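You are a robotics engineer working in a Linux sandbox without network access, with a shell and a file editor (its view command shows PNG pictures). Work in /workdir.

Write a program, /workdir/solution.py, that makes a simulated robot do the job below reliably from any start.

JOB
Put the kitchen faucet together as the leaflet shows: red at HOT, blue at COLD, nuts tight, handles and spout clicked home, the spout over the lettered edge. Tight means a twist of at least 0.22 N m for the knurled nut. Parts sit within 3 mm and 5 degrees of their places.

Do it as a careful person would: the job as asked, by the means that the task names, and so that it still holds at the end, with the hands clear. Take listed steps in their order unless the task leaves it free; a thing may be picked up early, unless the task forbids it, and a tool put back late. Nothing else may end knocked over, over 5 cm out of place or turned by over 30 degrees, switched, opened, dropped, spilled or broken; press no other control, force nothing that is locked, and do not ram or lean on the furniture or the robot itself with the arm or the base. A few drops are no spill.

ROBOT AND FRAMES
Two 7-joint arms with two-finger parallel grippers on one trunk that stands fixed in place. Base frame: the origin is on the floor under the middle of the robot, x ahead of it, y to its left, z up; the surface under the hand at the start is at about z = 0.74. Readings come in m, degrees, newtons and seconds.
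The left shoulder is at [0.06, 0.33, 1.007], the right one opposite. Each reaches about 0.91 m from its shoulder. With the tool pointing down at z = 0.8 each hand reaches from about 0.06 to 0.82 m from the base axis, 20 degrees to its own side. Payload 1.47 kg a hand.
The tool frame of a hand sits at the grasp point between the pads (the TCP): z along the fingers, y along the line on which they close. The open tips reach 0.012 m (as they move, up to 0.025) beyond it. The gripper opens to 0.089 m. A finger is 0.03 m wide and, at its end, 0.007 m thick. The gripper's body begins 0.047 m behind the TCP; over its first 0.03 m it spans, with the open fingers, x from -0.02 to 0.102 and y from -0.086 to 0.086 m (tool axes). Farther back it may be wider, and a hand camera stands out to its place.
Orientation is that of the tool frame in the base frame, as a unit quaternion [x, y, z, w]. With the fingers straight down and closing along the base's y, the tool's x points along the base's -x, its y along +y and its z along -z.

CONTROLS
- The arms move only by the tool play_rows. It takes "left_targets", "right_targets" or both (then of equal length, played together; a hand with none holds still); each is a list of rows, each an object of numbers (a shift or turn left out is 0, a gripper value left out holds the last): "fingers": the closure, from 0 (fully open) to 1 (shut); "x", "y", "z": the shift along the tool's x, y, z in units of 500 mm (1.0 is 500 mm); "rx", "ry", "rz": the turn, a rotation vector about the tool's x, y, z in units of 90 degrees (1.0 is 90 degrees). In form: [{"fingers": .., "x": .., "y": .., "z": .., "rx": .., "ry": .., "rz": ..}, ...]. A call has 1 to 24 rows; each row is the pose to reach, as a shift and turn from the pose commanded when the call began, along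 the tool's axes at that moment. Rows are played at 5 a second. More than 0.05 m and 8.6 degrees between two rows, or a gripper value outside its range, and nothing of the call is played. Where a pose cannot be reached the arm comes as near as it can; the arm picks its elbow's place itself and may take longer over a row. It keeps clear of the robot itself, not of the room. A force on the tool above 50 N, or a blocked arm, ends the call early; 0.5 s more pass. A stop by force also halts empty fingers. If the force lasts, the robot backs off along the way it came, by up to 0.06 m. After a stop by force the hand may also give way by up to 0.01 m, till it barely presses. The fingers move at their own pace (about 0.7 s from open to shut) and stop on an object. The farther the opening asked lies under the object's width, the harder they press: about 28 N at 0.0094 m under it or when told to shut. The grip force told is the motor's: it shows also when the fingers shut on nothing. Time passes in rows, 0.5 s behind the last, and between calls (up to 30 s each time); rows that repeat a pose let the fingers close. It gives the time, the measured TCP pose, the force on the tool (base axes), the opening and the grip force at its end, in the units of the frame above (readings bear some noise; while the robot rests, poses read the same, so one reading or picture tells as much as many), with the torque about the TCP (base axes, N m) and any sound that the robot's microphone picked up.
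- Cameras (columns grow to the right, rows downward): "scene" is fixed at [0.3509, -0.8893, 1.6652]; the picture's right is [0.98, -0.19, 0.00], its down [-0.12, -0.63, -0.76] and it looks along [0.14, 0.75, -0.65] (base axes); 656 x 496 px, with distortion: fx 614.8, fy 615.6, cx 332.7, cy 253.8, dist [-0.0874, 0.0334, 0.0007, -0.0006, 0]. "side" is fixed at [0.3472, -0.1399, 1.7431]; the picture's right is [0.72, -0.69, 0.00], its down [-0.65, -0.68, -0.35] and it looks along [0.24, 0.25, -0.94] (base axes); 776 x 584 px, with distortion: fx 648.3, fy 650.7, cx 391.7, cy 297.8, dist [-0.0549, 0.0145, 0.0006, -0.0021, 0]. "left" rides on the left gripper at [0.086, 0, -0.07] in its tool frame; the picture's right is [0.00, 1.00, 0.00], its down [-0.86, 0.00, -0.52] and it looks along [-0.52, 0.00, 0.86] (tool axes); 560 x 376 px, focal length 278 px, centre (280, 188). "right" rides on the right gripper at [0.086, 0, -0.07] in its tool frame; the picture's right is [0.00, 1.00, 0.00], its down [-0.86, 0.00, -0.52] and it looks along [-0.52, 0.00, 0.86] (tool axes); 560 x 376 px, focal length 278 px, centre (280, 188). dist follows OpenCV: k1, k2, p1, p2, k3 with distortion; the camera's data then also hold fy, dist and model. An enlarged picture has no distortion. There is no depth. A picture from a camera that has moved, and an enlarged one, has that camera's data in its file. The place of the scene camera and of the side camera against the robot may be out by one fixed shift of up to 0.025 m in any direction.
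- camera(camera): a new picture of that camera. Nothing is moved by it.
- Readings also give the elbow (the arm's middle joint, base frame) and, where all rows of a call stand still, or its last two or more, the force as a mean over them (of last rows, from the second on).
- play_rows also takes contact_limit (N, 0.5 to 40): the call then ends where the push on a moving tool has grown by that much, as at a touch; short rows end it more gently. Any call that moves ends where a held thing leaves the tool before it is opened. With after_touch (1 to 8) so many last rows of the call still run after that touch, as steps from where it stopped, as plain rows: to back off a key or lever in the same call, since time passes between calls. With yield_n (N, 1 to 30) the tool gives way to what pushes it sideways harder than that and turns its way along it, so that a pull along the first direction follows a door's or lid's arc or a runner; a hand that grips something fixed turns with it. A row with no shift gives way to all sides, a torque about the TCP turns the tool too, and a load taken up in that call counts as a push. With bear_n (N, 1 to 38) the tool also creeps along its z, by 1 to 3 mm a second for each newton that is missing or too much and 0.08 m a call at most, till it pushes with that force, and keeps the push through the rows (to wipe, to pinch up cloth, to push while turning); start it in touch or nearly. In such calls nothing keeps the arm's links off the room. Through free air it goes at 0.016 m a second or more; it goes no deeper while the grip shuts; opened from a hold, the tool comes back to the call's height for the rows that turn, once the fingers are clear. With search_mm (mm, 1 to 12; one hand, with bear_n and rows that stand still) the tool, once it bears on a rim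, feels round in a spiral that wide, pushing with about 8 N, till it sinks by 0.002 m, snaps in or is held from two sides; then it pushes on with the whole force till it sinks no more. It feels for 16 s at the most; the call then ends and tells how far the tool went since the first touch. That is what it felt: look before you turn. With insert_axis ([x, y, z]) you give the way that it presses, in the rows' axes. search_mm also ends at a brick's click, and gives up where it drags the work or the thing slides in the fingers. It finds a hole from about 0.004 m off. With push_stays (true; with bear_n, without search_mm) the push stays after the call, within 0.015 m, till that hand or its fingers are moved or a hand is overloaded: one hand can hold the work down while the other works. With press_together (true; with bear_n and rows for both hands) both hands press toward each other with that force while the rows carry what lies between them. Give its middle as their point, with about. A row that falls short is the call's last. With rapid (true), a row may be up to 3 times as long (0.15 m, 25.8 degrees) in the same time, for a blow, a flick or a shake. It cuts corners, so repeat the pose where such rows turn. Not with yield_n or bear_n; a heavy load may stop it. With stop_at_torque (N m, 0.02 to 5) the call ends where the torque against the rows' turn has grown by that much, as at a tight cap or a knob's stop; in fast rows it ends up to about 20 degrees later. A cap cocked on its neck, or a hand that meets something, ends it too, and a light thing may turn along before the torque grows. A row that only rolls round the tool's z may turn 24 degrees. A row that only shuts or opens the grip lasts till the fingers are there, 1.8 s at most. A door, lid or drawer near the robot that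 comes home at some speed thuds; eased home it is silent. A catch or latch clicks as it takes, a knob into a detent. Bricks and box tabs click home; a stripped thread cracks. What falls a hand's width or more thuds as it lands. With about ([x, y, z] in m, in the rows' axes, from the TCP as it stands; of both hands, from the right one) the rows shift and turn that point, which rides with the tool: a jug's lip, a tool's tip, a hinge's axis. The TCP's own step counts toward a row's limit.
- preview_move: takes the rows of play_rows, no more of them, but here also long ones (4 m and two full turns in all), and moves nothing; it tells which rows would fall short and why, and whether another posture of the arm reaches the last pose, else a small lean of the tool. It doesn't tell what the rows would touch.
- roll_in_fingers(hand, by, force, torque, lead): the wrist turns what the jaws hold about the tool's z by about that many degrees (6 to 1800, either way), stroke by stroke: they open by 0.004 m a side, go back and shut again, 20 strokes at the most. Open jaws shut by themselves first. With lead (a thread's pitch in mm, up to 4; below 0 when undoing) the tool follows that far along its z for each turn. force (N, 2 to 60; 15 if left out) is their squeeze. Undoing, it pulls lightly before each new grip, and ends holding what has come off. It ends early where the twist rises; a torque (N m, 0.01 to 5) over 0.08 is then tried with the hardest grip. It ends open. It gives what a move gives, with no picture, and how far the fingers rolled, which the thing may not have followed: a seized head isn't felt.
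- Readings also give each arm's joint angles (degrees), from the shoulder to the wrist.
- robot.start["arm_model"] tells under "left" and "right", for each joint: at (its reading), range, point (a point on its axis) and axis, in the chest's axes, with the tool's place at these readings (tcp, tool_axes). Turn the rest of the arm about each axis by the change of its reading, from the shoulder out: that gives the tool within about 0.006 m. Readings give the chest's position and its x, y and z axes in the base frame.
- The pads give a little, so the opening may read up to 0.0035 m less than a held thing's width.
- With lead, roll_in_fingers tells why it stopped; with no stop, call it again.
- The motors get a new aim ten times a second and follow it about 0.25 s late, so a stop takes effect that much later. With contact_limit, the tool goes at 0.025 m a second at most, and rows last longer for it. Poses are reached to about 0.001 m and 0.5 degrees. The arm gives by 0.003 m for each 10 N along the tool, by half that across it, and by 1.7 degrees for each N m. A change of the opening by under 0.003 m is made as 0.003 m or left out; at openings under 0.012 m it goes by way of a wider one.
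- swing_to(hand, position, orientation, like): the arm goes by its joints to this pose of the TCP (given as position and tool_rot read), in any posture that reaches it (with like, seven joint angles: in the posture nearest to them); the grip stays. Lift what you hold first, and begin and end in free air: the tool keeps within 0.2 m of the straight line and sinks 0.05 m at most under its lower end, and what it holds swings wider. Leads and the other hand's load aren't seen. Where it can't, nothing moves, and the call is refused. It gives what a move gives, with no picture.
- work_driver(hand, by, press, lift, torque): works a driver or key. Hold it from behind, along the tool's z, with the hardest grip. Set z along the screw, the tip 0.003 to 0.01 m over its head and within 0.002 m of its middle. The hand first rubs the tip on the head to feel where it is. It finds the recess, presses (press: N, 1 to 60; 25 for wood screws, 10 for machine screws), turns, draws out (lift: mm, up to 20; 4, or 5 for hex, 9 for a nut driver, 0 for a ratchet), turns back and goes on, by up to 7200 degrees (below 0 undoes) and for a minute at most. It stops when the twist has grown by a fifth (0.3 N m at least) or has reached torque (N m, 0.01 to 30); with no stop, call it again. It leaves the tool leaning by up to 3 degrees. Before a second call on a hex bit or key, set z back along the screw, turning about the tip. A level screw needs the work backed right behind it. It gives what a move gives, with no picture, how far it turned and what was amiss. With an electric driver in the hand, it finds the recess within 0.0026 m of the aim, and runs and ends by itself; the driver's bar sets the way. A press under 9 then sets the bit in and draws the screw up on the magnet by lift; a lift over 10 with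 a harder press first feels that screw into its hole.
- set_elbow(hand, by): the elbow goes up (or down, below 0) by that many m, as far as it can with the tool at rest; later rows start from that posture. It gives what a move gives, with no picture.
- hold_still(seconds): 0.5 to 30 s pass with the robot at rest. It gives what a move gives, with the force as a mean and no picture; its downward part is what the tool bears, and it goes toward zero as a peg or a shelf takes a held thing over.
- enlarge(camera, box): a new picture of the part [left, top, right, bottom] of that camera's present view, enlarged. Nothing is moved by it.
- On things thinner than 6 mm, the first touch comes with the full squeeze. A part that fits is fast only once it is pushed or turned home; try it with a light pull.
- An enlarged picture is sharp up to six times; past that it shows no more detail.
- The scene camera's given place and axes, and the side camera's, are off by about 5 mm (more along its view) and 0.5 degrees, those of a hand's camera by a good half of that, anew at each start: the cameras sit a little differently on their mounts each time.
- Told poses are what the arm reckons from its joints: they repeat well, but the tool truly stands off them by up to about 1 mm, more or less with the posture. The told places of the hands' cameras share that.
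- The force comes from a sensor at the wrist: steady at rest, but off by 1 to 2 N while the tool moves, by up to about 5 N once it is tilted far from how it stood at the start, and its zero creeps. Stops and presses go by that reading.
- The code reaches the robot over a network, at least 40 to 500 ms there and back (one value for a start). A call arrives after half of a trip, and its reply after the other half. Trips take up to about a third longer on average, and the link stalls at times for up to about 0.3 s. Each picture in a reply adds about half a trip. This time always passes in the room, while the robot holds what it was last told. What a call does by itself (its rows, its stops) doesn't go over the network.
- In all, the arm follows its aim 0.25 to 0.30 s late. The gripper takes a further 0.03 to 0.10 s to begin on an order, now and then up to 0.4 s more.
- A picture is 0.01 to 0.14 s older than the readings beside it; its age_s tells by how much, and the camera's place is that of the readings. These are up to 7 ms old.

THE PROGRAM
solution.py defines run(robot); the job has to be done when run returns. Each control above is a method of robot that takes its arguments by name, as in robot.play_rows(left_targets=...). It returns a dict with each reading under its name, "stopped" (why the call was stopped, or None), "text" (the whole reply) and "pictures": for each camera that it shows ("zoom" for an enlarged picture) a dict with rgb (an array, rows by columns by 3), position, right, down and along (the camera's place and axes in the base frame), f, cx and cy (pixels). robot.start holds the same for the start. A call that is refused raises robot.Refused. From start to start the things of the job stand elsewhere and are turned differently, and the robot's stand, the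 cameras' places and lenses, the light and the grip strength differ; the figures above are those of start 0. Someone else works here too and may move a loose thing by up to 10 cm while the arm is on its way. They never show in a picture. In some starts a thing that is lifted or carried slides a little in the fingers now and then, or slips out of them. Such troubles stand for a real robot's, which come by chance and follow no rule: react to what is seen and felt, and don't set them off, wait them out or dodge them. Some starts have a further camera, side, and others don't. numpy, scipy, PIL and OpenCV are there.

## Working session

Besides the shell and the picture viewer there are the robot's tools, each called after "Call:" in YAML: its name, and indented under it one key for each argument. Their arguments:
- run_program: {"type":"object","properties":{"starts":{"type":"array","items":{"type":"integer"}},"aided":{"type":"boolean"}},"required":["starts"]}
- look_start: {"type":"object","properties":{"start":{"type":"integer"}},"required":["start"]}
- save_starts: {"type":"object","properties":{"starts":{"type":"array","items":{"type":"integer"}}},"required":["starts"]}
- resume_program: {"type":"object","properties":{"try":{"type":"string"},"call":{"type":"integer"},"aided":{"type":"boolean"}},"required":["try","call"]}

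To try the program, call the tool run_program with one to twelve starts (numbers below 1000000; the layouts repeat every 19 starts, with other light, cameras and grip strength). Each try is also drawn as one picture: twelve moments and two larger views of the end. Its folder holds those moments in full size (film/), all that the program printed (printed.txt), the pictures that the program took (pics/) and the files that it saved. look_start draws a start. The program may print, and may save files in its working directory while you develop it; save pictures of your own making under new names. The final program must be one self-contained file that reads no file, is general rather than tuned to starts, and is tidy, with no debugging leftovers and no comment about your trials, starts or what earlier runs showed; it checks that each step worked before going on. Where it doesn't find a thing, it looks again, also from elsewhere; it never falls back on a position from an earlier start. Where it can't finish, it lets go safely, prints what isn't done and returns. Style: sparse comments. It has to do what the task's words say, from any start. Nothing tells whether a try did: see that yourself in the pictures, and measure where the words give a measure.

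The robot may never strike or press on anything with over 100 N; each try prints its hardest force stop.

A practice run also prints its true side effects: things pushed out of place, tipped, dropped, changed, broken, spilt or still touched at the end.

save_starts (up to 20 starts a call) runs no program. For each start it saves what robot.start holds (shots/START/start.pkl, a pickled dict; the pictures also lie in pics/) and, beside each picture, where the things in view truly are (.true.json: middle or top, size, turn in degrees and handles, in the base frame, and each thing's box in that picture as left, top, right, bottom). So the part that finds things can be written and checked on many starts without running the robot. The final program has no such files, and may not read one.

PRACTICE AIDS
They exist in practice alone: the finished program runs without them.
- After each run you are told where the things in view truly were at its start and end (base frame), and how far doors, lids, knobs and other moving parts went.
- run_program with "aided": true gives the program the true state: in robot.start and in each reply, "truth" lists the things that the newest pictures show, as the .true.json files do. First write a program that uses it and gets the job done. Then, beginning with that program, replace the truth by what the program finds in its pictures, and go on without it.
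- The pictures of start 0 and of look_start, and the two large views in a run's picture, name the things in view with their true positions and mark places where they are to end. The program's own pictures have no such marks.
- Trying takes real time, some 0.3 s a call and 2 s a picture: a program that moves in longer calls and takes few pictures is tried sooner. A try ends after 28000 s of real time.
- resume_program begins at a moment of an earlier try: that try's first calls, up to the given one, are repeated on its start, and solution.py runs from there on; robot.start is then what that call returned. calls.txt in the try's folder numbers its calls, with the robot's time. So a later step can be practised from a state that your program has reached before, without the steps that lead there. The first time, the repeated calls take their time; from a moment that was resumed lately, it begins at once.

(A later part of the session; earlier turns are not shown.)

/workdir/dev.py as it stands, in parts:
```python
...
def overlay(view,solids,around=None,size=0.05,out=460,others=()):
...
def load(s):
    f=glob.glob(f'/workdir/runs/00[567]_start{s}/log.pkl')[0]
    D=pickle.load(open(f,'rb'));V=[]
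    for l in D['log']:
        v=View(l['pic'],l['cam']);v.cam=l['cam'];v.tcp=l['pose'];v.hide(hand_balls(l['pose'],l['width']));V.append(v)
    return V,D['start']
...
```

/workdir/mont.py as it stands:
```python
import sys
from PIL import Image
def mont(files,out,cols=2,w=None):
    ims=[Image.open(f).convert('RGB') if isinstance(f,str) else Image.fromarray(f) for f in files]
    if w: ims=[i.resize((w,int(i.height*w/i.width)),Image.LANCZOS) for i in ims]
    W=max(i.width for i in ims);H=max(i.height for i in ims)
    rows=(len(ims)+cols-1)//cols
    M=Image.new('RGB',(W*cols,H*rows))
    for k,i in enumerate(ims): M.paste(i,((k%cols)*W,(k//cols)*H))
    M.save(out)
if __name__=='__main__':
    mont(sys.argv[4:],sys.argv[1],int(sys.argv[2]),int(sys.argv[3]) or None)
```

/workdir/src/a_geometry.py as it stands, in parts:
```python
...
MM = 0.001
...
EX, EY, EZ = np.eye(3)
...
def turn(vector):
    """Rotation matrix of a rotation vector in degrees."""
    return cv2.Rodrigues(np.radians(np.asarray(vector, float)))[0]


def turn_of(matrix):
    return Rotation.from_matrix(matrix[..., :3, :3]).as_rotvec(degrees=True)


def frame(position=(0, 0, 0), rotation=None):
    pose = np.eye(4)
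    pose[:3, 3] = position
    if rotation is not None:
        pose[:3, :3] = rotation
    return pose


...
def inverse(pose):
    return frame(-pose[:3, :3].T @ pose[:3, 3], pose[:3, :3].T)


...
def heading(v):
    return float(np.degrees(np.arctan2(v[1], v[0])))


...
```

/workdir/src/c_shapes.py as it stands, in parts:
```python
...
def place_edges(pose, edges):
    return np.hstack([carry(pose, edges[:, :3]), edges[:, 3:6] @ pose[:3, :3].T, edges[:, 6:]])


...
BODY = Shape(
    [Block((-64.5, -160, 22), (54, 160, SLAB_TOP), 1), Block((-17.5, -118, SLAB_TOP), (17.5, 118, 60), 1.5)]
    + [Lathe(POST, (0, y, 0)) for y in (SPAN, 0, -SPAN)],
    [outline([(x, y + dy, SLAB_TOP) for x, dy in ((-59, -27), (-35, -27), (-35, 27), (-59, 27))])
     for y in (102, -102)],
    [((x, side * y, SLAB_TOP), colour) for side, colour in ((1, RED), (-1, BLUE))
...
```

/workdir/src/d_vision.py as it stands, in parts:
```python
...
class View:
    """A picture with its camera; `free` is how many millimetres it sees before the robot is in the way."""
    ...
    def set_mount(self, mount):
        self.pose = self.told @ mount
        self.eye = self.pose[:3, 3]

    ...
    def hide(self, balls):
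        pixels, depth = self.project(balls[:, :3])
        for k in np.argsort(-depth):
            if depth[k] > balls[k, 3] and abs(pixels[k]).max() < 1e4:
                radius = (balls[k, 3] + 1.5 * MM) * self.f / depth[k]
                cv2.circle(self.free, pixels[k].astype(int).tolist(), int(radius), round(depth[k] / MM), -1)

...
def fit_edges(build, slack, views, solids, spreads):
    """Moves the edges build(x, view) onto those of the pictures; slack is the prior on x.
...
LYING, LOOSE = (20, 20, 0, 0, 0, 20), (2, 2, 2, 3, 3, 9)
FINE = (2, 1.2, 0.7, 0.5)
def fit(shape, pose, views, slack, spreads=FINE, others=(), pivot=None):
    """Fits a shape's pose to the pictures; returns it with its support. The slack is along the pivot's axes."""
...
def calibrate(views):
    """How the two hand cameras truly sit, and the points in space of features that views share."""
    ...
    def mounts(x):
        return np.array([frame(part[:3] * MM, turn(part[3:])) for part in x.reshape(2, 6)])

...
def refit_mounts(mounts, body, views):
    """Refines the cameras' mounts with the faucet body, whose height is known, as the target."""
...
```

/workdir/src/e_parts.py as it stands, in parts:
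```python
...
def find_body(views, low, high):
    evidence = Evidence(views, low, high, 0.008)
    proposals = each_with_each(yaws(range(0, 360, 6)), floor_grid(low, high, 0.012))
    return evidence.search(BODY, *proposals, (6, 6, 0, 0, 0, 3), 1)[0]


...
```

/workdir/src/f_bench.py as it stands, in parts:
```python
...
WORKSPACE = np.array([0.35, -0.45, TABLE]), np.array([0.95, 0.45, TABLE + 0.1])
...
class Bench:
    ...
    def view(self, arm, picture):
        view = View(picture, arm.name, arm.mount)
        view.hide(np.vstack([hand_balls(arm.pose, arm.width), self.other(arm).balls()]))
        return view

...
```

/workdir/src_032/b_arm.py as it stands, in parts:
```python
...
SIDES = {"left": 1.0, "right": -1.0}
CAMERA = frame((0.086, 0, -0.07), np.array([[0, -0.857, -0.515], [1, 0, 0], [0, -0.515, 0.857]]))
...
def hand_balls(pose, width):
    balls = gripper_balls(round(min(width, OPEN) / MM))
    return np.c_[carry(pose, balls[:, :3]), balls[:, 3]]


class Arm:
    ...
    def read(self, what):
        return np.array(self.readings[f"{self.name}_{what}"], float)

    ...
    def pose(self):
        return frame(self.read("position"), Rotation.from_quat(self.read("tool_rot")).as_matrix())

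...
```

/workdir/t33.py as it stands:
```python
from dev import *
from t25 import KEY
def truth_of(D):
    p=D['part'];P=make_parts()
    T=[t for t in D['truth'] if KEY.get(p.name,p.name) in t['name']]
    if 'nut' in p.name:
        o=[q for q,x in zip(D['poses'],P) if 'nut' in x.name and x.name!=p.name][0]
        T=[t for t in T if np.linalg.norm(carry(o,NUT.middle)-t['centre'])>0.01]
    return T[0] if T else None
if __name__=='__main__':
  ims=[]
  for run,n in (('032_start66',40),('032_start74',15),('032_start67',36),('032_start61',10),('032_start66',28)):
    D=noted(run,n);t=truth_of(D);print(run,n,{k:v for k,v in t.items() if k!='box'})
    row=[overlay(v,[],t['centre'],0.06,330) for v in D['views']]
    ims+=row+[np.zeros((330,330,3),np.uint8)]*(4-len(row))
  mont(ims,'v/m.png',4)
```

View /workdir/runs/034_start84/film.png

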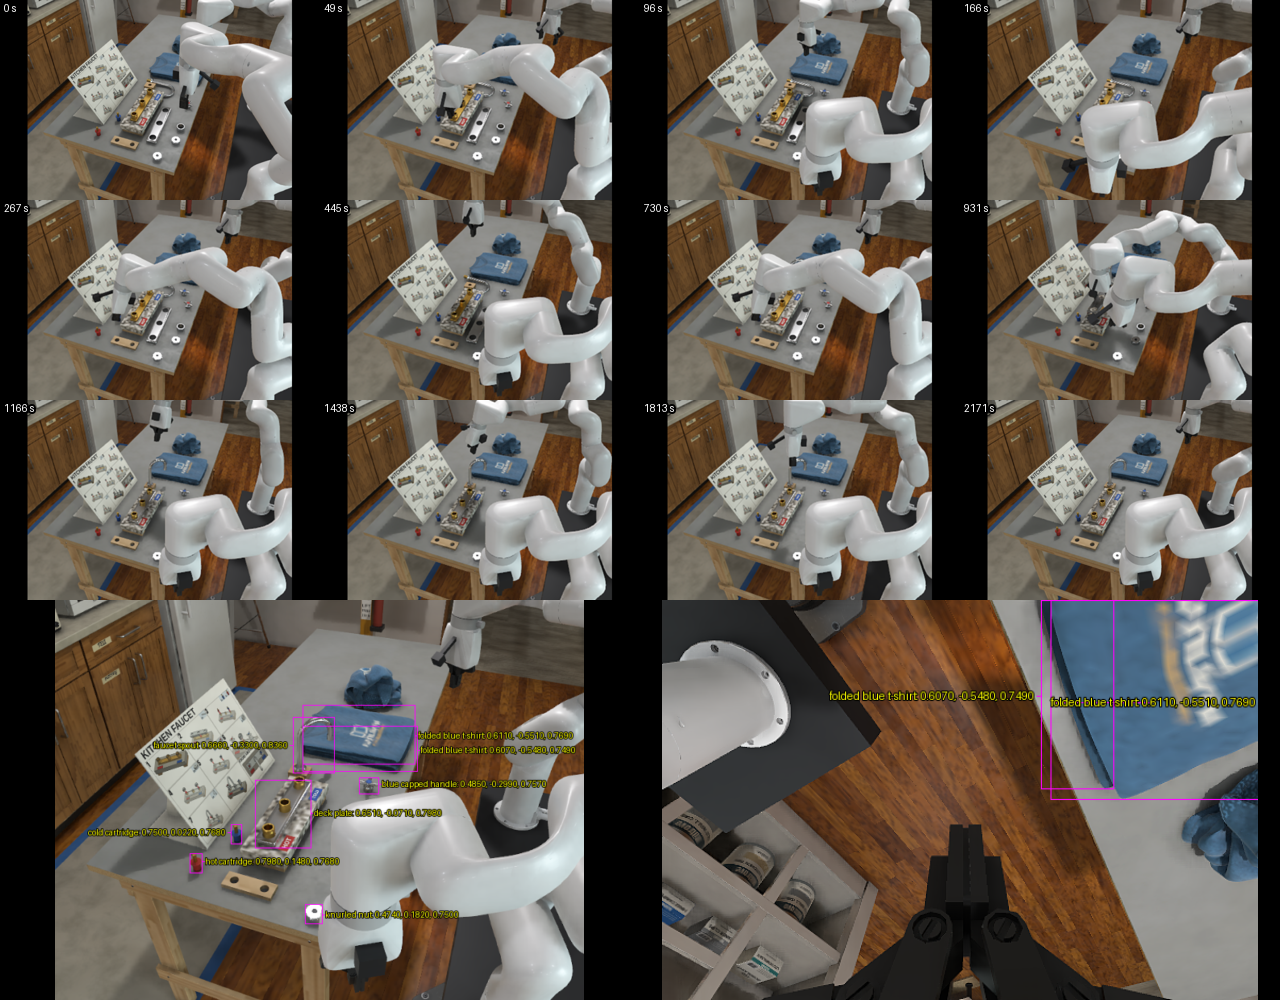

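```bash
cd /workdir; ls runs/034_start84/pics | head -12; ls runs/034_start84/pics | wc -l; cat runs/034_start84/pics/$(ls runs/034_start84/pics | grep json | sed -n 6p); echo; head -30 runs/034_start84/calls.txt; cat t35.py; cat t34.py; cat t40.py
```

```text
000_left.json
000_left.png
000_right.json
000_right.png
000_scene.json
000_scene.png
000_side.json
000_side.png
012_zoom.json
012_zoom.png
013_zoom.json
013_zoom.png
862
{"position": [0.5123, 0.1486, 1.0698], "right": [0.0712, 0.9975, 0.0012], "down": [0.8791, -0.0633, 0.4725], "along": [0.4714, -0.0325, -0.8814], "f": 556.0, "cx": 0.0, "cy": 376.0, "age_s": 0.021}
1 5.2 s swing_to
2 6.4 s hold_still
3 9.4 s swing_to
4 10.6 s hold_still
5 10.8 s preview_move
6 16.1 s play_rows
7 16.3 s preview_move
8 17.8 s play_rows
9 18.0 s enlarge
10 18.3 s enlarge
11 18.6 s enlarge
12 18.8 s enlarge
13 19.1 s preview_move
14 22.6 s play_rows
15 23.6 s set_elbow
16 23.8 s enlarge
17 24.1 s enlarge
18 24.4 s enlarge
19 24.6 s enlarge
20 25.8 s set_elbow
21 26.0 s preview_move
22 30.7 s play_rows
23 30.9 s enlarge
24 31.1 s enlarge
25 31.4 s enlarge
26 31.7 s enlarge
27 32.0 s preview_move
28 36.1 s play_rows
29 36.3 s enlarge
30 36.6 s enlarge
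from t33 import *
def join_tiles(tiles):
    logs=[[np.log(t+1.0) for t in row] for row in tiles]
    top,bottom=(np.median(r[0][:,-1]-r[1][:,0],axis=0) for r in logs)
    left,right=(np.median(logs[0][k][-1]-logs[1][k][0],axis=0) for k in (0,1))
    g=np.linalg.lstsq([[-1,1,0,0],[0,0,-1,1],[-1,0,1,0],[0,-1,0,1]],np.array([top,bottom,left,right]),rcond=None)[0]
    g=np.exp(g).reshape(2,2,3)
    return np.vstack([np.hstack([np.clip(t*k,0,255).astype(np.uint8) for t,k in zip(row,gs)]) for row,gs in zip(tiles,g)]),g
def fixv(v):
    if v.rgb.shape[0]==752:
        v.rgb,g=join_tiles([[v.rgb[t:t+376,l:l+560] for l in (0,560)] for t in (0,376)]);v.levels={}
        return g
def case(run,n):
    D=noted(run,n);P=make_parts()
    D['solids']=[(BODY,D['body']),(HOLDER,D['holder'])]
    for (lo,hi,pose) in D['fixed']:
        if hi[1]>0.3: D['solids'].append((Shape([Block(lo/MM,hi/MM)]),pose))
        elif abs(hi[2]-0.012)<0.001: D['solids'].append((RACK,pose))
    D['solids']+=[(p.shape,q) for p,q,l in zip(P,D['poses'],D['lost']) if q is not None and not l and p.name!=D['name']]
    return D
if __name__=='__main__':
    D=case('032_start66',28);a=[v.rgb.copy() for v in D['views'][2:]]
    for v in D['views']: print(fixv(v).round(2).tolist())
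    mont(a+[v.rgb for v in D['views'][2:]],'v/m.png',2,700)
from t33 import *
import re
# list of search cases: first search after each loss, with the truth
C=[]
for f in sorted(glob.glob('runs/03[2-9]_start*/notes.txt')+glob.glob('runs/02[4-9]_start*/notes.txt')+glob.glob('runs/030_start*/notes.txt')):
    run=f.split('/')[1];seen=set()
    for l in open(f):
        m=re.match(r'\s+(search|overlook)#(\d+) (.*?) s=',l)
        if not m: continue
        n=int(m.group(2))
        try: D=noted(run,n)
        except Exception as e: continue
        if D['tag']!=m.group(1): continue
        t=truth_of(D)
        if t is None or t['centre'][2]<0.7: continue
        key=(m.group(1),D['name'],tuple(t['centre']))
        far=np.abs(carry(D['prior'],D['part'].shape.middle)[:2]-t['centre'][:2]).max() if D['prior'] is not None else 0
        if key in seen or (m.group(1)=='search' and far>0.16): continue
        seen.add(key);C.append((run,n));print(run,n,D['tag'],D['name'],len(D['views']),t['centre'],t['tilt'],'%.2f'%far)
pickle.dump(C,open('cases.pkl','wb'))
from t35 import *
C=pickle.load(open('cases.pkl','rb'))
if len(sys.argv)>2: C=[c for c in C if any(k in c[0] for k in sys.argv[2:])]
for run,n in C[int(sys.argv[1])::2]:
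    D=case(run,n);p=D['part'];V=D['views'];S=D['solids'];t=truth_of(D);p.pose=D['prior']
    if not V: continue
    V=[v.discount(S) for v in V]
    near=carry(D['prior'],p.shape.middle);span=0.16+p.size;t0=time.time()
    lo,hi=(np.r_[near[:2]-span,TABLE],np.r_[near[:2]+span,TABLE+0.13]) if D['tag']=='search' else (np.r_[0.35,D['body'][1,3]-0.44,TABLE],D['body'][:3,3]+(0.27,0.44,0.13))
    R=find_fallen(p,V,lo,hi,S)
    print(run,n,D['tag'][0],p.name,len(V),'z%.0f'%((t['centre'][2]-TABLE)/MM),'t',t['tilt'],'|',*['%d/%d(%.2f)'%(np.linalg.norm(carry(q,p.shape.middle)-t['centre'])/MM,abs(angle_between(q[:3,2],EZ)-t['tilt']),fit(p.shape,q,V,LOOSE,FINE[2:],S)[1]) for q in R[:3]],'%.0fs'%(time.time()-t0),flush=True)
```

```bash
cd /workdir; cat > t52.py <<'E'
from dev import *
from PIL import Image
def pic(f):
    d=json.load(open(f[:-4]+'.json'));d['rgb']=np.array(Image.open(f).convert('RGB'));return d
def survey_views(run,first,count=12):
    fs=sorted(glob.glob(f'runs/{run}/pics/*_zoom.png'),key=lambda f:int(f.split('/')[-1].split('_')[0]))[4*first:4*(first+count)];V=[]
    for i in range(0,len(fs),4):
        T=[pic(f) for f in fs[i:i+4]]
        rgb=np.vstack([np.hstack([T[0]['rgb'],T[1]['rgb']]),np.hstack([T[2]['rgb'],T[3]['rgb']])])
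        v=View({**T[0],'rgb':rgb},'left' if (i//4)%12<6 else 'right');v.hide(hand_balls(v.told@inverse(CAMERA),0));V.append(v)
    return V
if __name__=='__main__':
    run=sys.argv[1]
    for r in map(int,sys.argv[2:]):
        V=survey_views(run,12*r)
        M,pts=calibrate(V)
        for v in V: v.set_mount(M[v.hand])
        print([np.r_[M[h][:3,3]/MM,turn_of(M[h])].round(2) for h in M],len(pts))
        for k in range(4):
            B0=find_body(V,*WORKSPACE)
            B,su=fit(BODY,B0,V,LYING,(5,4,3,*FINE));print(r,B0[:3,3],heading(B0[:,0]),B[:3,3],heading(B[:,0]),su)
        mont([overlay(v,[(BODY,B)]) for v in V],'v/m.png',4,480)
E
python t52.py 034_start84 2 1 0
```

```text
[array([ 1.29, -0.72,  6.74,  0.29, -0.52,  0.81]), array([-0.43,  4.22, -0.05,  0.13, -0.41,  0.09])] 1930
2 [ 0.6511 -0.0716  0.74  ] -0.7626373154427157 [ 0.6504 -0.0705  0.74  ] -0.3636922452273581 0.11292198825164088
2 [ 0.6491 -0.072   0.74  ] -0.06260657669603974 [ 0.6504 -0.0705  0.74  ] -0.3657704383484834 0.1133242699405174
2 [ 0.6495 -0.0723  0.74  ] 0.03663320376095617 [ 0.6504 -0.0705  0.74  ] -0.36327481872945033 0.11298091314751639
2 [ 0.6494 -0.0718  0.74  ] 0.08862071649391724 [ 0.6504 -0.0705  0.74  ] -0.36197892787902813 0.11310923987418632
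[array([-1.08, -1.18,  7.48,  0.3 , -0.17,  0.51]), array([-1.89,  3.14,  0.17,  0.08, -0.21, -0.13])] 504
1 [ 0.6493 -0.0702  0.74  ] 0.15001446989924613 [ 0.6485 -0.0696  0.74  ] 0.46931889226933604 0.11488242307709971
1 [ 0.6492 -0.0691  0.74  ] 0.14993568053269757 [ 0.6485 -0.0696  0.74  ] 0.46839715382825686 0.11503388900082932
1 [ 0.6492 -0.0702  0.74  ] 0.3229269028175204 [ 0.6485 -0.0696  0.74  ] 0.4674223826371569 0.11507473052520084
1 [ 0.6491 -0.0707  0.74  ] 0.33045815526540095 [ 0.6485 -0.0696  0.74  ] 0.47256766929930366 0.11473910960152496
[array([ 1.23, -1.17,  6.48,  0.23, -0.52,  0.79]), array([-0.85,  4.14,  0.4 ,  0.16, -0.36,  0.09])] 1928
0 [ 0.6505 -0.0723  0.74  ] -0.37574225044645226 [ 0.6503 -0.0706  0.74  ] -0.44442692545644435 0.09363150386305662
0 [ 0.6503 -0.0723  0.74  ] -0.25562745559130945 [ 0.6503 -0.0706  0.74  ] -0.44494178000718204 0.09414579544104307
0 [ 0.6494 -0.0721  0.74  ] 0.26254570353939405 [ 0.6503 -0.0706  0.74  ] -0.44360174849604156 0.09413566523124721
0 [ 0.6494 -0.0721  0.74  ] 0.21996466333935977 [ 0.6503 -0.0706  0.74  ] -0.4437487247698704 0.09367158442127767
```

View /workdir/v/m.png

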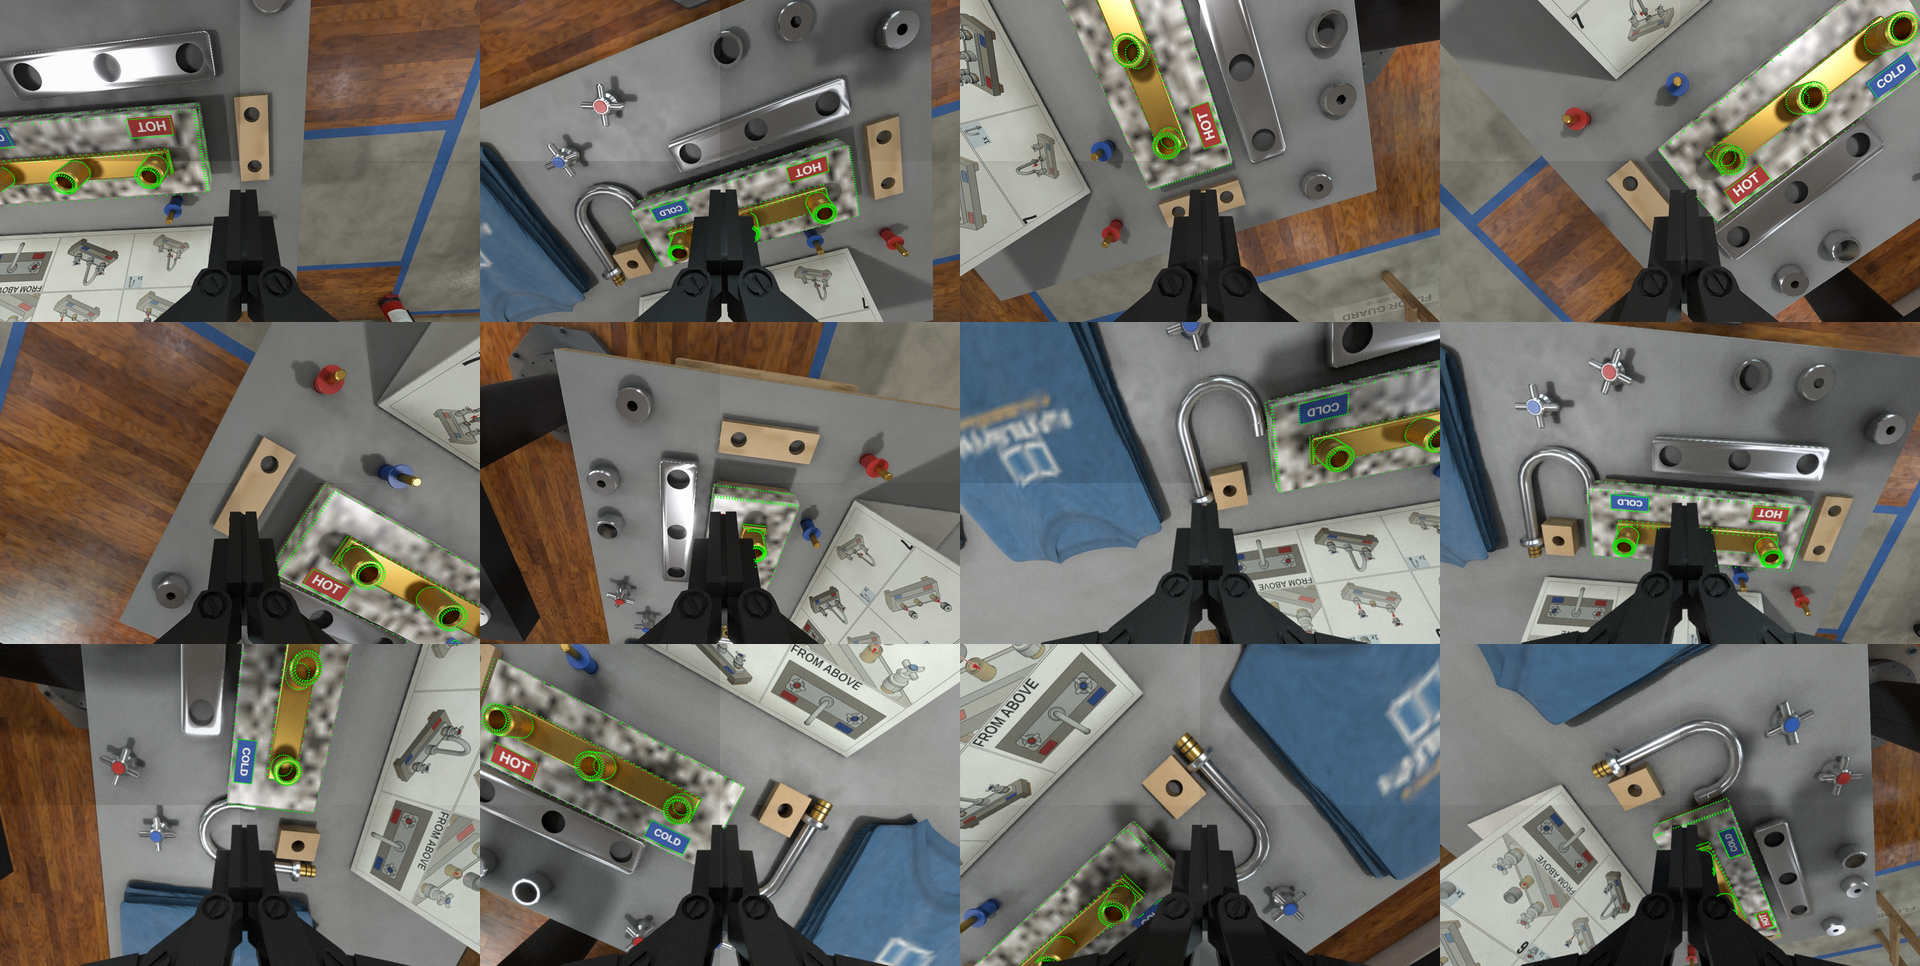

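```bash
cd /workdir; cat > t53.py <<'E'
from t52 import *
def show(M): return ' | '.join(str(np.r_[M[h][:3,3]/MM,turn_of(M[h])].round(2)) for h in M)
if __name__=='__main__':
  for run in sys.argv[1:]:
    V=survey_views(run,0)
    M,pts=calibrate(V)
    for v in V: v.set_mount(M[v.hand])
    B,su=fit(BODY,find_body(V,*WORKSPACE),V,LYING,(5,4,3,*FINE));print(run,'%.2f'%su,show(M),B[:3,3])
    for k in range(3):
        M=refit_mounts(M,B,V)
        for v in V: v.set_mount(M[v.hand])
        B,su=fit(BODY,B,V,LYING);print('      ',' '*len(run),'%.2f'%su,show(M),B[:3,3],' '.join('%.2f'%fit(BODY,B,[v],(0.01,0.01,0,0,0,0),(0.5,))[1] for v in V) if k==2 else '')
E
(python t53.py 034_start84 034_start79 034_start81 034_start82 > o1.txt & python t53.py 034_start83 034_start85 034_start86 034_start87 > o2.txt; wait); cat o1.txt o2.txt
```

```text
034_start84 0.09 [ 1.23 -1.17  6.48  0.23 -0.52  0.79] | [-0.85  4.14  0.4   0.16 -0.36  0.09] [ 0.6503 -0.0706  0.74  ]
                   0.21 [ 1.81 -0.02  4.75  0.12 -0.52  0.79] | [-1.33  3.79 -3.12 -0.02 -0.3   0.08] [ 0.6502 -0.0703  0.74  ] 
                   0.22 [ 1.91 -0.11  4.81  0.1  -0.53  0.79] | [-1.56  3.23 -3.25 -0.12 -0.27  0.09] [ 0.6502 -0.0703  0.74  ] 
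                   0.22 [ 1.92 -0.18  4.89  0.09 -0.53  0.79] | [-1.79  2.71 -3.43 -0.22 -0.23  0.12] [ 0.6502 -0.0702  0.74  ] 0.13 0.06 0.23 0.27 0.27 0.16 0.28 0.20 0.29 0.27 0.15 0.24
034_start79 0.14 [ 2.2  -1.33 -3.62  0.25 -0.42  0.11] | [-0.91 -3.6  -1.33  0.14 -0.02  0.1 ] [ 0.6486 -0.1196  0.74  ]
                   0.30 [ 2.15 -0.22 -5.68  0.29 -0.4   0.1 ] | [-0.81 -3.49 -3.82  0.03 -0.02  0.13] [ 0.6492 -0.1197  0.74  ] 
                   0.31 [ 2.09  0.01 -5.67  0.33 -0.39  0.1 ] | [-0.71 -3.74 -3.83 -0.01 -0.04  0.14] [ 0.6493 -0.1197  0.74  ] 
                   0.30 [ 2.08  0.12 -5.67  0.35 -0.39  0.09] | [-0.63 -3.91 -3.83 -0.04 -0.05  0.14] [ 0.6493 -0.1197  0.74  ] 0.35 0.32 0.33 0.31 0.37 0.28 0.28 0.29 0.29 0.23 0.07 0.29
034_start81 0.17 [ 1.55  1.56 -3.48  0.25  0.26  0.05] | [-0.38  1.29 -2.28 -0.22  0.11 -0.44] [ 0.649  -0.0206  0.74  ]
                   0.31 [ 1.36  1.79 -4.93  0.21  0.33  0.11] | [-0.5   1.8  -3.94 -0.24  0.13 -0.43] [ 0.6491 -0.0205  0.74  ] 
                   0.31 [ 1.18  1.71 -4.89  0.19  0.36  0.12] | [-0.57  1.84 -3.95 -0.23  0.14 -0.43] [ 0.6491 -0.0205  0.74  ] 
                   0.31 [ 1.06  1.64 -4.88  0.18  0.38  0.12] | [-0.61  1.87 -3.95 -0.22  0.15 -0.43] [ 0.6491 -0.0205  0.74  ] 0.25 0.29 0.33 0.33 0.25 0.27 0.33 0.32 0.32 0.32 0.24 0.38
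034_start82 0.13 [-1.7  -0.15  4.63 -0.34  0.02  0.16] | [-0.75 -0.51 -3.57 -0.34 -0.46  0.18] [ 0.6489 -0.07    0.74  ]
                   0.32 [-1.46  0.57  2.34 -0.37  0.    0.17] | [-0.83  0.3  -6.32 -0.33 -0.45  0.2 ] [ 0.6494 -0.0701  0.74  ] 
                   0.32 [-1.39  0.61  2.31 -0.36 -0.01  0.17] | [-0.89  0.44 -6.32 -0.31 -0.44  0.2 ] [ 0.6494 -0.0701  0.74  ] 
                   0.32 [-1.34  0.64  2.3  -0.36 -0.02  0.17] | [-0.94  0.53 -6.32 -0.29 -0.44  0.2 ] [ 0.6494 -0.0701  0.74  ] 0.32 0.36 0.34 0.35 0.33 0.23 0.32 0.33 0.30 0.29 0.22 0.28
034_start83 0.29 [ 1.5   0.57  4.12  0.03 -0.02 -0.13] | [ 2.2   2.99  0.31  0.7  -0.03  0.06] [ 0.6495 -0.07    0.74  ]
                   0.30 [ 1.29  0.64  4.51  0.04  0.04 -0.1 ] | [ 2.05  2.66 -0.14  0.65  0.02  0.02] [ 0.6494 -0.0698  0.74  ] 
                   0.30 [ 1.15  0.67  4.53  0.05  0.07 -0.1 ] | [ 1.94  2.51 -0.17  0.62  0.04  0.02] [ 0.6494 -0.0698  0.74  ] 
                   0.30 [ 1.09  0.69  4.55  0.05  0.08 -0.1 ] | [ 1.9   2.42 -0.19  0.61  0.05  0.02] [ 0.6494 -0.0698  0.74  ] 0.30 0.30 0.34 0.33 0.28 0.11 0.28 0.29 0.28 0.31 0.18 0.28
034_start85 0.16 [-1.03  2.1   7.18  0.11 -0.14  0.02] | [ 3.12  0.16  3.86 -0.04 -0.12 -0.02] [ 0.6498 -0.1201  0.74  ]
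                   0.29 [-0.93  2.65  5.73  0.08 -0.14  0.02] | [ 2.91  0.44  1.63 -0.08 -0.07  0.02] [ 0.6502 -0.1204  0.74  ] 
                   0.29 [-0.91  2.64  5.72  0.07 -0.14  0.01] | [ 2.73  0.4   1.6  -0.09 -0.04  0.03] [ 0.6502 -0.1204  0.74  ] 
                   0.29 [-0.9   2.63  5.73  0.07 -0.15  0.01] | [ 2.62  0.4   1.59 -0.09 -0.03  0.03] [ 0.6502 -0.1204  0.74  ] 0.30 0.29 0.30 0.32 0.34 0.30 0.25 0.27 0.23 0.27 0.14 0.29
034_start86 0.28 [-2.89 -3.36  3.97  0.18 -0.11  0.06] | [-1.47 -3.41  4.38 -0.05 -0.09 -0.07] [0.6998 0.0795 0.74  ]
                   0.30 [-2.7  -3.65  3.83  0.13 -0.14  0.05] | [-1.67 -3.58  5.15 -0.11 -0.07 -0.1 ] [0.6998 0.0791 0.74  ] 
                   0.30 [-2.6  -3.82  3.79  0.1  -0.16  0.05] | [-1.71 -3.74  5.19 -0.15 -0.07 -0.11] [0.6998 0.0791 0.74  ] 
                   0.30 [-2.58 -3.92  3.8   0.08 -0.16  0.05] | [-1.72 -3.85  5.18 -0.16 -0.07 -0.11] [0.6998 0.0791 0.74  ] 0.32 0.30 0.40 0.37 0.15 0.31 0.27 0.23 0.29 0.28 0.26 0.20
034_start87 0.27 [-2.97  0.6  -1.95  0.12 -0.16 -0.1 ] | [-1.86  3.52  5.72 -0.22 -0.09 -0.04] [ 0.6505 -0.0203  0.74  ]
                   0.31 [-2.96  0.22 -0.93  0.09 -0.15 -0.09] | [-2.3   3.44  6.38 -0.21 -0.02 -0.03] [ 0.6505 -0.0202  0.74  ] 
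                   0.31 [-3.    0.09 -0.89  0.07 -0.14 -0.08] | [-2.51  3.48  6.33 -0.21  0.01 -0.03] [ 0.6505 -0.0202  0.74  ] 
                   0.31 [-3.03  0.01 -0.88  0.05 -0.14 -0.08] | [-2.62  3.51  6.32 -0.2   0.03 -0.03] [ 0.6505 -0.0202  0.74  ] 0.31 0.31 0.31 0.35 0.26 0.17 0.30 0.29 0.31 0.33 0.27 0.33
```

```bash
cd /workdir; cat > t54.py <<'E'
from t53 import *
for a in sys.argv[1:]:
    run,r=a.split(':');r=int(r)
    V=survey_views(run,12*r)
    fs=sorted(glob.glob(f'runs/{run}/pics/*_zoom.json'),key=lambda f:int(f.split('/')[-1].split('_')[0]))[48*r:48*r+48]
    M,pts=calibrate(V)
    for v in V: v.set_mount(M[v.hand])
    B,su=fit(BODY,find_body(V,*WORKSPACE),V,LYING,(5,4,3,*FINE))
    M=refit_mounts(M,B,V)
    for v in V: v.set_mount(M[v.hand])
    B,su=fit(BODY,B,V,LYING);print(run,su,show(M))
    for i,v in enumerate(V):
        P=np.array([json.load(open(f))['position'] for f in fs[4*i:4*i+4]])
        q,s=fit(BODY,B,[v],(5,5,5,0,0,0),(3,*FINE),pivot=v.pose)
        q2,s2=fit(BODY,B,[v],(3,3,3,.3,.3,.3),(3,*FINE),pivot=v.pose)
        print(i,v.hand,np.ptp(P,axis=0)/MM,'%.2f'%fit(BODY,B,[v],(0.01,0.01,0,0,0,0),(0.5,))[1],((q-B)[:3,3]@v.pose[:3,:3]/MM).round(1),'%.2f'%s,turn_of(inverse(v.pose)@q2@inverse(B)@v.pose).round(2),'%.2f'%s2)
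E
(python t54.py 034_start84:0 034_start84:2 > o1.txt & python t54.py 034_start85:0 034_start79:0 > o2.txt; wait); cat o1.txt o2.txt
```

```text
034_start84 0.21173109022593056 [ 1.81 -0.02  4.75  0.12 -0.52  0.79] | [-1.33  3.79 -3.12 -0.02 -0.3   0.08]
0 left [0. 0. 0.] 0.14 [ 2.5 -0.4 -1.1] 0.33 [-0.11 -0.18  0.18] 0.35
1 left [0. 0. 0.] 0.06 [ 1.   1.9 -0.6] 0.35 [-0.09 -0.04  0.16] 0.36
2 left [0.  0.  0.1] 0.22 [ 0.3  1.1 -0.4] 0.31 [ 0.3  -0.62  0.02] 0.37
3 left [0.  0.  0.1] 0.25 [-0.7  0.2 -0.6] 0.32 [ 0.47 -0.39  0.02] 0.39
4 left [0. 0. 0.] 0.28 [0.8 0.4 0.7] 0.32 [0.21 0.12 0.15] 0.34
5 left [0. 0. 0.] 0.15 [ 2.3 -0.2  1.2] 0.31 [0.12 0.1  0.15] 0.31
6 right [0.1 0.  0.1] 0.28 [-0.1  0.2 -0.4] 0.30 [0.13 0.16 0.01] 0.31
7 right [0. 0. 0.] 0.15 [-0.9 -1.  -0.7] 0.31 [ 0.12 -0.18 -0.1 ] 0.33
8 right [0.1 0.  0.1] 0.27 [ 0.1  0.4 -0.4] 0.28 [ 0.36  0.12 -0.1 ] 0.30
9 right [0. 0. 0.] 0.25 [ 0.7  0.4 -0.8] 0.28 [ 0.05 -0.15 -0.04] 0.29
10 right [0. 0. 0.] 0.16 [ 0.1 -0.4 -0.2] 0.18 [-0.33  0.1  -0.24] 0.22
11 right [0. 0. 0.] 0.28 [-0.3 -0.3 -1.1] 0.31 [0.16 0.07 0.03] 0.31
034_start84 0.23278137070590896 [ 2.19  0.26  4.51  0.18 -0.6   0.78] | [-1.1   3.68 -2.69 -0.05 -0.32  0.12]
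0 left [0.1 0.  0.1] 0.17 [ 2.4 -0.2 -1.8] 0.33 [-0.09 -0.36  0.12] 0.35
1 left [0.  0.1 0.1] 0.03 [ 1.2  1.7 -1.2] 0.37 [-0.06 -0.05  0.09] 0.36
2 left [0.  0.1 0.1] 0.22 [ 0.3  1.2 -1.1] 0.29 [ 0.44 -0.58  0.04] 0.35
3 left [0.  0.  0.1] 0.24 [-0.8  0.2 -0.9] 0.33 [ 0.55 -0.43 -0.01] 0.38
4 left [0.  0.1 0.1] 0.30 [0.8 0.6 1. ] 0.31 [0.16 0.06 0.17] 0.34
5 left [0. 0. 0.] 0.17 [ 2.  -0.1  2.1] 0.29 [0.16 0.08 0.21] 0.29
6 right [0. 0. 0.] 0.31 [-0.1  0.1 -0.1] 0.31 [0.1  0.13 0.03] 0.32
7 right [0.  0.  0.1] 0.26 [-0.7 -0.6 -0.5] 0.32 [ 0.1  -0.13 -0.01] 0.32
8 right [0.  0.  0.1] 0.26 [ 0.2  0.5 -0.5] 0.28 [ 0.29  0.17 -0.04] 0.30
9 right [0.  0.1 0. ] 0.27 [ 0.3  0.4 -0.5] 0.30 [-0.04 -0.25 -0.01] 0.32
10 right [0.  0.1 0.3] 0.18 [-0.2 -0.2  0.5] 0.20 [-0.43  0.01 -0.13] 0.24
11 right [0. 0. 0.] 0.29 [-0.2 -0.4 -1.1] 0.32 [0.11 0.15 0.12] 0.33
034_start85 0.2924482495512066 [-0.93  2.66  5.72  0.08 -0.14  0.01] | [ 2.9   0.44  1.64 -0.08 -0.07  0.02]
0 left [0.  0.1 0. ] 0.31 [ 0.7 -0.3 -1.1] 0.34 [-0.03 -0.13 -0.09] 0.36
1 left [0. 0. 0.] 0.29 [ 0.5  0.1 -0.3] 0.33 [-0.21 -0.44  0.04] 0.35
2 left [0.  0.1 0.1] 0.30 [ 0.1  0.5 -0.5] 0.34 [ 0.41 -0.34 -0.02] 0.38
3 left [0. 0. 0.] 0.32 [-0.7  0.3 -0.9] 0.36 [ 0.19  0.1  -0.07] 0.35
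4 left [0. 0. 0.] 0.35 [0.3 0.2 0.6] 0.35 [-0.16  0.11 -0.02] 0.36
5 left [0. 0. 0.] 0.30 [ 0.5 -0.   1.5] 0.34 [-0.04  0.14 -0.04] 0.35
6 right [0. 0. 0.] 0.26 [-0.7  0.1 -0.8] 0.27 [0.14 0.14 0.3 ] 0.31
7 right [0.  0.  0.1] 0.28 [-0.8 -0.5 -1.6] 0.33 [-0.03 -0.41  0.11] 0.34
8 right [0.  0.  0.1] 0.22 [ 0.1  0.7 -1. ] 0.30 [0.18 0.21 0.05] 0.31
9 right [0.  0.  0.1] 0.26 [ 1.2  0.3 -1.7] 0.31 [0.08 0.06 0.04] 0.32
10 right [0.  0.1 0.1] 0.15 [-0.1 -0.1  0.9] 0.20 [-0.33  0.2  -0.1 ] 0.22
11 right [0. 0. 0.] 0.30 [-0.2 -0.4 -0.9] 0.31 [0.03 0.13 0.1 ] 0.32
034_start79 0.30269678617890616 [ 2.15 -0.22 -5.68  0.29 -0.4   0.1 ] | [-0.81 -3.49 -3.82  0.03 -0.02  0.13]
0 left [0. 0. 0.] 0.35 [ 0.4 -0.3 -0.7] 0.36 [ 0.14 -0.07 -0.05] 0.37
1 left [0.  0.1 0.1] 0.31 [ 0.3  0.2 -0.6] 0.37 [-0.04 -0.28  0.1 ] 0.38
2 left [0. 0. 0.] 0.34 [ 0.2  0.3 -1. ] 0.37 [ 0.42 -0.23  0.01] 0.38
3 left [0.  0.1 0. ] 0.31 [-0.9  0.4 -0.8] 0.37 [ 0.06  0.14 -0.06] 0.37
4 left [0. 0. 0.] 0.37 [0.5 0.2 0.6] 0.37 [-0.15  0.03 -0.1 ] 0.37
5 left [0. 0. 0.] 0.28 [0.9 0.1 1.9] 0.34 [-0.    0.12 -0.1 ] 0.34
6 right [0.1 0.  0.1] 0.27 [-0.4  0.2 -0.8] 0.28 [0.24 0.16 0.13] 0.29
7 right [0.1 0.  0. ] 0.29 [-0.8 -0.6 -1.4] 0.33 [ 0.06 -0.33  0.1 ] 0.33
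8 right [0.  0.  0.1] 0.28 [-0.1  0.5 -0.3] 0.30 [0.23 0.14 0.06] 0.31
9 right [0.1 0.  0. ] 0.23 [ 1.3  0.3 -1.6] 0.31 [0.02 0.03 0.04] 0.31
10 right [0.  0.1 0.1] 0.07 [-0.2 -0.6  0.2] 0.11 [ 0.07 -0.28 -0.19] 0.16
11 right [0. 0. 0.] 0.30 [-0.1 -0.4 -0.9] 0.33 [0.08 0.29 0.19] 0.34
```

```bash
cd /workdir; cat > t55.py <<'E'
from t53 import *
def refit2(mounts, body, views, slack, spreads):
    def change(x, hand):
        part = x[6 * list(SIDES).index(hand):][:6]
        return frame(part[:3] * MM, turn(part[3:]))
    def placed(x, view):
        moved = body @ frame([x[12] * MM, x[13] * MM, 0], turn(EZ * x[14]))
        return view.pose @ inverse(view.pose @ change(x, view.hand)) @ moved
    x, _ = fit_edges(lambda x, view: place_edges(placed(x, view), BODY.edges), slack * 2 + [9] * 3, views,
                     lambda x, view: [(BODY, placed(x, view))], spreads)
    return {hand: mounts[hand] @ change(x, hand) for hand in SIDES}, body @ frame([x[12] * MM, x[13] * MM, 0], turn(EZ * x[14]))
if __name__=='__main__':
  for a in sys.argv[1:]:
    run,r=a.split(':');r=int(r)
    V=survey_views(run,12*r)
    M0,pts=calibrate(V)
    for v in V: v.set_mount(M0[v.hand])
    B0,su=fit(BODY,find_body(V,*WORKSPACE),V,LYING,(5,4,3,*FINE))
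    for slack in ([.5,.5,2,.05,.05,.05],[1,1,2,.2,.2,.2],[3,3,3,1,1,1]):
        for v in V: v.set_mount(M0[v.hand])
        M,B=refit2(M0,B0,V,slack,(3,3,2,2,1.2,1.2,.7,.5,.4))
        for v in V: v.set_mount(M[v.hand])
        B,su=fit(BODY,B,V,LYING);print(run,'%.2f'%su,show(M),B[:3,3],heading(B[:,0]))
        print('    ',*[((fit(BODY,B,[v],(5,5,5,0,0,0),(3,*FINE),pivot=v.pose)[0]-B)[:3,3]@v.pose[:3,:3]/MM).round(1) for v in V[:6]])
E
(python t55.py 034_start84:0 034_start84:2 > o1.txt & python t55.py 034_start85:0 034_start79:0 > o2.txt; wait); cat o1.txt o2.txt; python - <<'E'
import json
for s in (84,85,79,81):
    for c in ('left','right'): print(s,open(f'/workdir/runs/034_start{s}/pics/000_{c}.json').read())
E
```

```text
034_start84 0.21 [ 1.81 -0.02  4.73  0.13 -0.52  0.79] | [-1.33  3.8  -3.12 -0.02 -0.3   0.08] [ 0.6502 -0.0703  0.74  ] -0.37067558294574665
     [ 2.4 -0.4 -1.1] [ 1.   1.9 -0.6] [ 0.3  1.1 -0.5] [-0.7  0.2 -0.6] [0.8 0.4 0.7] [ 2.3 -0.2  1.2]
034_start84 0.22 [ 1.58  0.54  4.42  0.25 -0.56  0.6 ] | [-1.66  1.52 -3.85 -0.43 -0.25  0.27] [ 0.6507 -0.0701  0.74  ] -0.4407824579861347
     [ 1.8 -0.4 -1.9] [ 0.2  1.2 -0.8] [ 0.1  0.8 -1.3] [-0.8 -0.1 -0.9] [0.9 0.6 1.1] [ 1.6 -0.2  1.7]
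034_start84 0.23 [ 1.09  1.08  4.6   0.36 -0.51  0.48] | [-1.39  0.13 -4.24 -0.68 -0.29  0.37] [ 0.651  -0.0699  0.74  ] -0.48987878274817226
     [ 1.3 -0.4 -1.7] [-0.1  0.8 -0.2] [ 0.1  0.7 -1.5] [-1.  -0.4 -1.1] [0.9 0.7 1.5] [ 1.4 -0.1  2.9]
034_start84 0.23 [ 2.19  0.26  4.51  0.19 -0.6   0.78] | [-1.1   3.67 -2.7  -0.05 -0.32  0.12] [ 0.6503 -0.0704  0.74  ] -0.3650168226691997
     [ 2.4 -0.2 -1.8] [ 1.2  1.7 -1.2] [ 0.3  1.2 -1.2] [-0.8  0.2 -0.9] [0.8 0.6 1. ] [ 1.8 -0.2  1.5]
034_start84 0.24 [ 2.64 -0.05  4.46  0.13 -0.68  0.76] | [-1.5   2.29 -2.89 -0.3  -0.25  0.16] [ 0.6504 -0.0704  0.74  ] -0.39538026628302425
     [ 2.4 -0.3 -2.3] [ 1.   1.5 -1.6] [ 0.4  1.1 -1.2] [-0.7  0.2 -0.6] [0.9 0.6 1.1] [ 1.7 -0.2  1.7]
034_start84 0.24 [ 2.41  0.    4.49  0.15 -0.66  0.72] | [-1.46  1.42 -3.17 -0.46 -0.26  0.19] [ 0.6505 -0.0703  0.74  ] -0.4236367036600139
     [ 2.2 -0.3 -2.2] [ 0.9  1.3 -1.5] [ 0.4  1.  -1.4] [-0.7  0.  -0.6] [0.9 0.6 1.1] [ 1.7 -0.1  2.3]
034_start85 0.29 [-0.93  2.65  5.73  0.08 -0.14  0.01] | [ 2.9   0.45  1.63 -0.08 -0.07  0.02] [ 0.6502 -0.1204  0.74  ] -0.14148113573970442
     [ 0.7 -0.3 -1.1] [ 0.5  0.1 -0.3] [ 0.1  0.5 -0.5] [-0.7  0.3 -0.9] [0.3 0.1 0.6] [ 0.5 -0.   1.5]
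034_start85 0.29 [-0.9   2.58  5.73  0.06 -0.15  0.02] | [ 2.58  0.41  1.59 -0.09 -0.02  0.03] [ 0.6502 -0.1204  0.74  ] -0.14643171737535762
     [ 0.7 -0.3 -1.1] [ 0.5  0.1 -0.4] [ 0.1  0.5 -0.5] [-0.7  0.3 -0.9] [0.3 0.2 0.6] [0.5 0.  1.5]
034_start85 0.29 [-0.88  2.61  5.73  0.07 -0.15  0.02] | [ 2.45  0.48  1.57 -0.07  0.    0.03] [ 0.6502 -0.1204  0.74  ] -0.14918817147129113
     [ 0.7 -0.3 -1.1] [ 0.5  0.1 -0.3] [ 0.1  0.5 -0.5] [-0.7  0.3 -0.9] [0.3 0.2 0.6] [0.5 0.  1.5]
034_start79 0.30 [ 2.14 -0.22 -5.69  0.29 -0.4   0.1 ] | [-0.8  -3.49 -3.81  0.03 -0.02  0.13] [ 0.6492 -0.1197  0.74  ] -0.14653482389985215
     [ 0.4 -0.3 -0.7] [ 0.3  0.2 -0.6] [ 0.2  0.3 -1. ] [-0.9  0.4 -0.8] [0.5 0.1 0.5] [0.9 0.1 1.9]
034_start79 0.30 [ 2.07  0.13 -5.67  0.35 -0.38  0.09] | [-0.45 -4.09 -3.79 -0.07 -0.08  0.14] [ 0.6493 -0.1197  0.74  ] -0.14748733942606262
     [ 0.4 -0.3 -0.6] [ 0.3  0.1 -0.5] [ 0.2  0.4 -1.1] [-0.9  0.4 -0.9] [0.5 0.2 0.7] [0.9 0.1 2. ]
034_start79 0.30 [ 2.04  0.22 -5.66  0.37 -0.38  0.09] | [-0.29 -4.29 -3.78 -0.11 -0.1   0.14] [ 0.6493 -0.1197  0.74  ] -0.1474221674943699
     [ 0.3 -0.3 -0.5] [ 0.3  0.1 -0.4] [ 0.2  0.4 -1.2] [-0.9  0.4 -0.9] [0.6 0.3 0.8] [0.8 0.1 2. ]
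84 {"position": [0.2868, 0.1211, 1.1428], "right": [0.0012, 1.0, -0.0034], "down": [0.8531, 0.0007, 0.5218], "along": [0.5218, -0.0035, -0.8531], "f": 278.0, "cx": 280.0, "cy": 188.0, "age_s": 0.04}
84 {"position": [0.3133, -0.2332, 1.1113], "right": [0.0019, 1.0, -0.0018], "down": [0.8557, -0.0007, 0.5175], "along": [0.5175, -0.0025, -0.8557], "f": 278.0, "cx": 280.0, "cy": 188.0, "age_s": 0.019}
85 {"position": [0.3529, 0.148, 1.1191], "right": [0.0, 1.0, -0.0002], "down": [0.8561, 0.0001, 0.5168], "along": [0.5168, -0.0001, -0.8561], "f": 278.0, "cx": 280.0, "cy": 188.0, "age_s": 0.097}
85 {"position": [0.2895, -0.271, 1.1578], "right": [0.0015, 1.0, 0.0001], "down": [0.8558, -0.0012, 0.5174], "along": [0.5174, -0.0006, -0.8558], "f": 278.0, "cx": 280.0, "cy": 188.0, "age_s": 0.111}
79 {"position": [0.2919, 0.1031, 1.1847], "right": [-0.0007, 1.0, 0.0016], "down": [0.8574, -0.0003, 0.5147], "along": [0.5147, 0.0017, -0.8574], "f": 278.0, "cx": 280.0, "cy": 188.0, "age_s": 0.033}
79 {"position": [0.3496, -0.2739, 1.1563], "right": [0.0017, 1.0, 0.0], "down": [0.8567, -0.0014, 0.5159], "along": [0.5159, -0.0008, -0.8567], "f": 278.0, "cx": 280.0, "cy": 188.0, "age_s": 0.03}
81 {"position": [0.3178, 0.2247, 1.1113], "right": [0.0032, 1.0, 0.0026], "down": [0.8571, -0.0042, 0.5152], "along": [0.5152, 0.0005, -0.8571], "f": 278.0, "cx": 280.0, "cy": 188.0, "age_s": 0.024}
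81 {"position": [0.2878, -0.1152, 1.147], "right": [0.0023, 1.0, -0.0002], "down": [0.8563, -0.002, 0.5165], "along": [0.5165, -0.0014, -0.8563], "f": 278.0, "cx": 280.0, "cy": 188.0, "age_s": 0.023}
```

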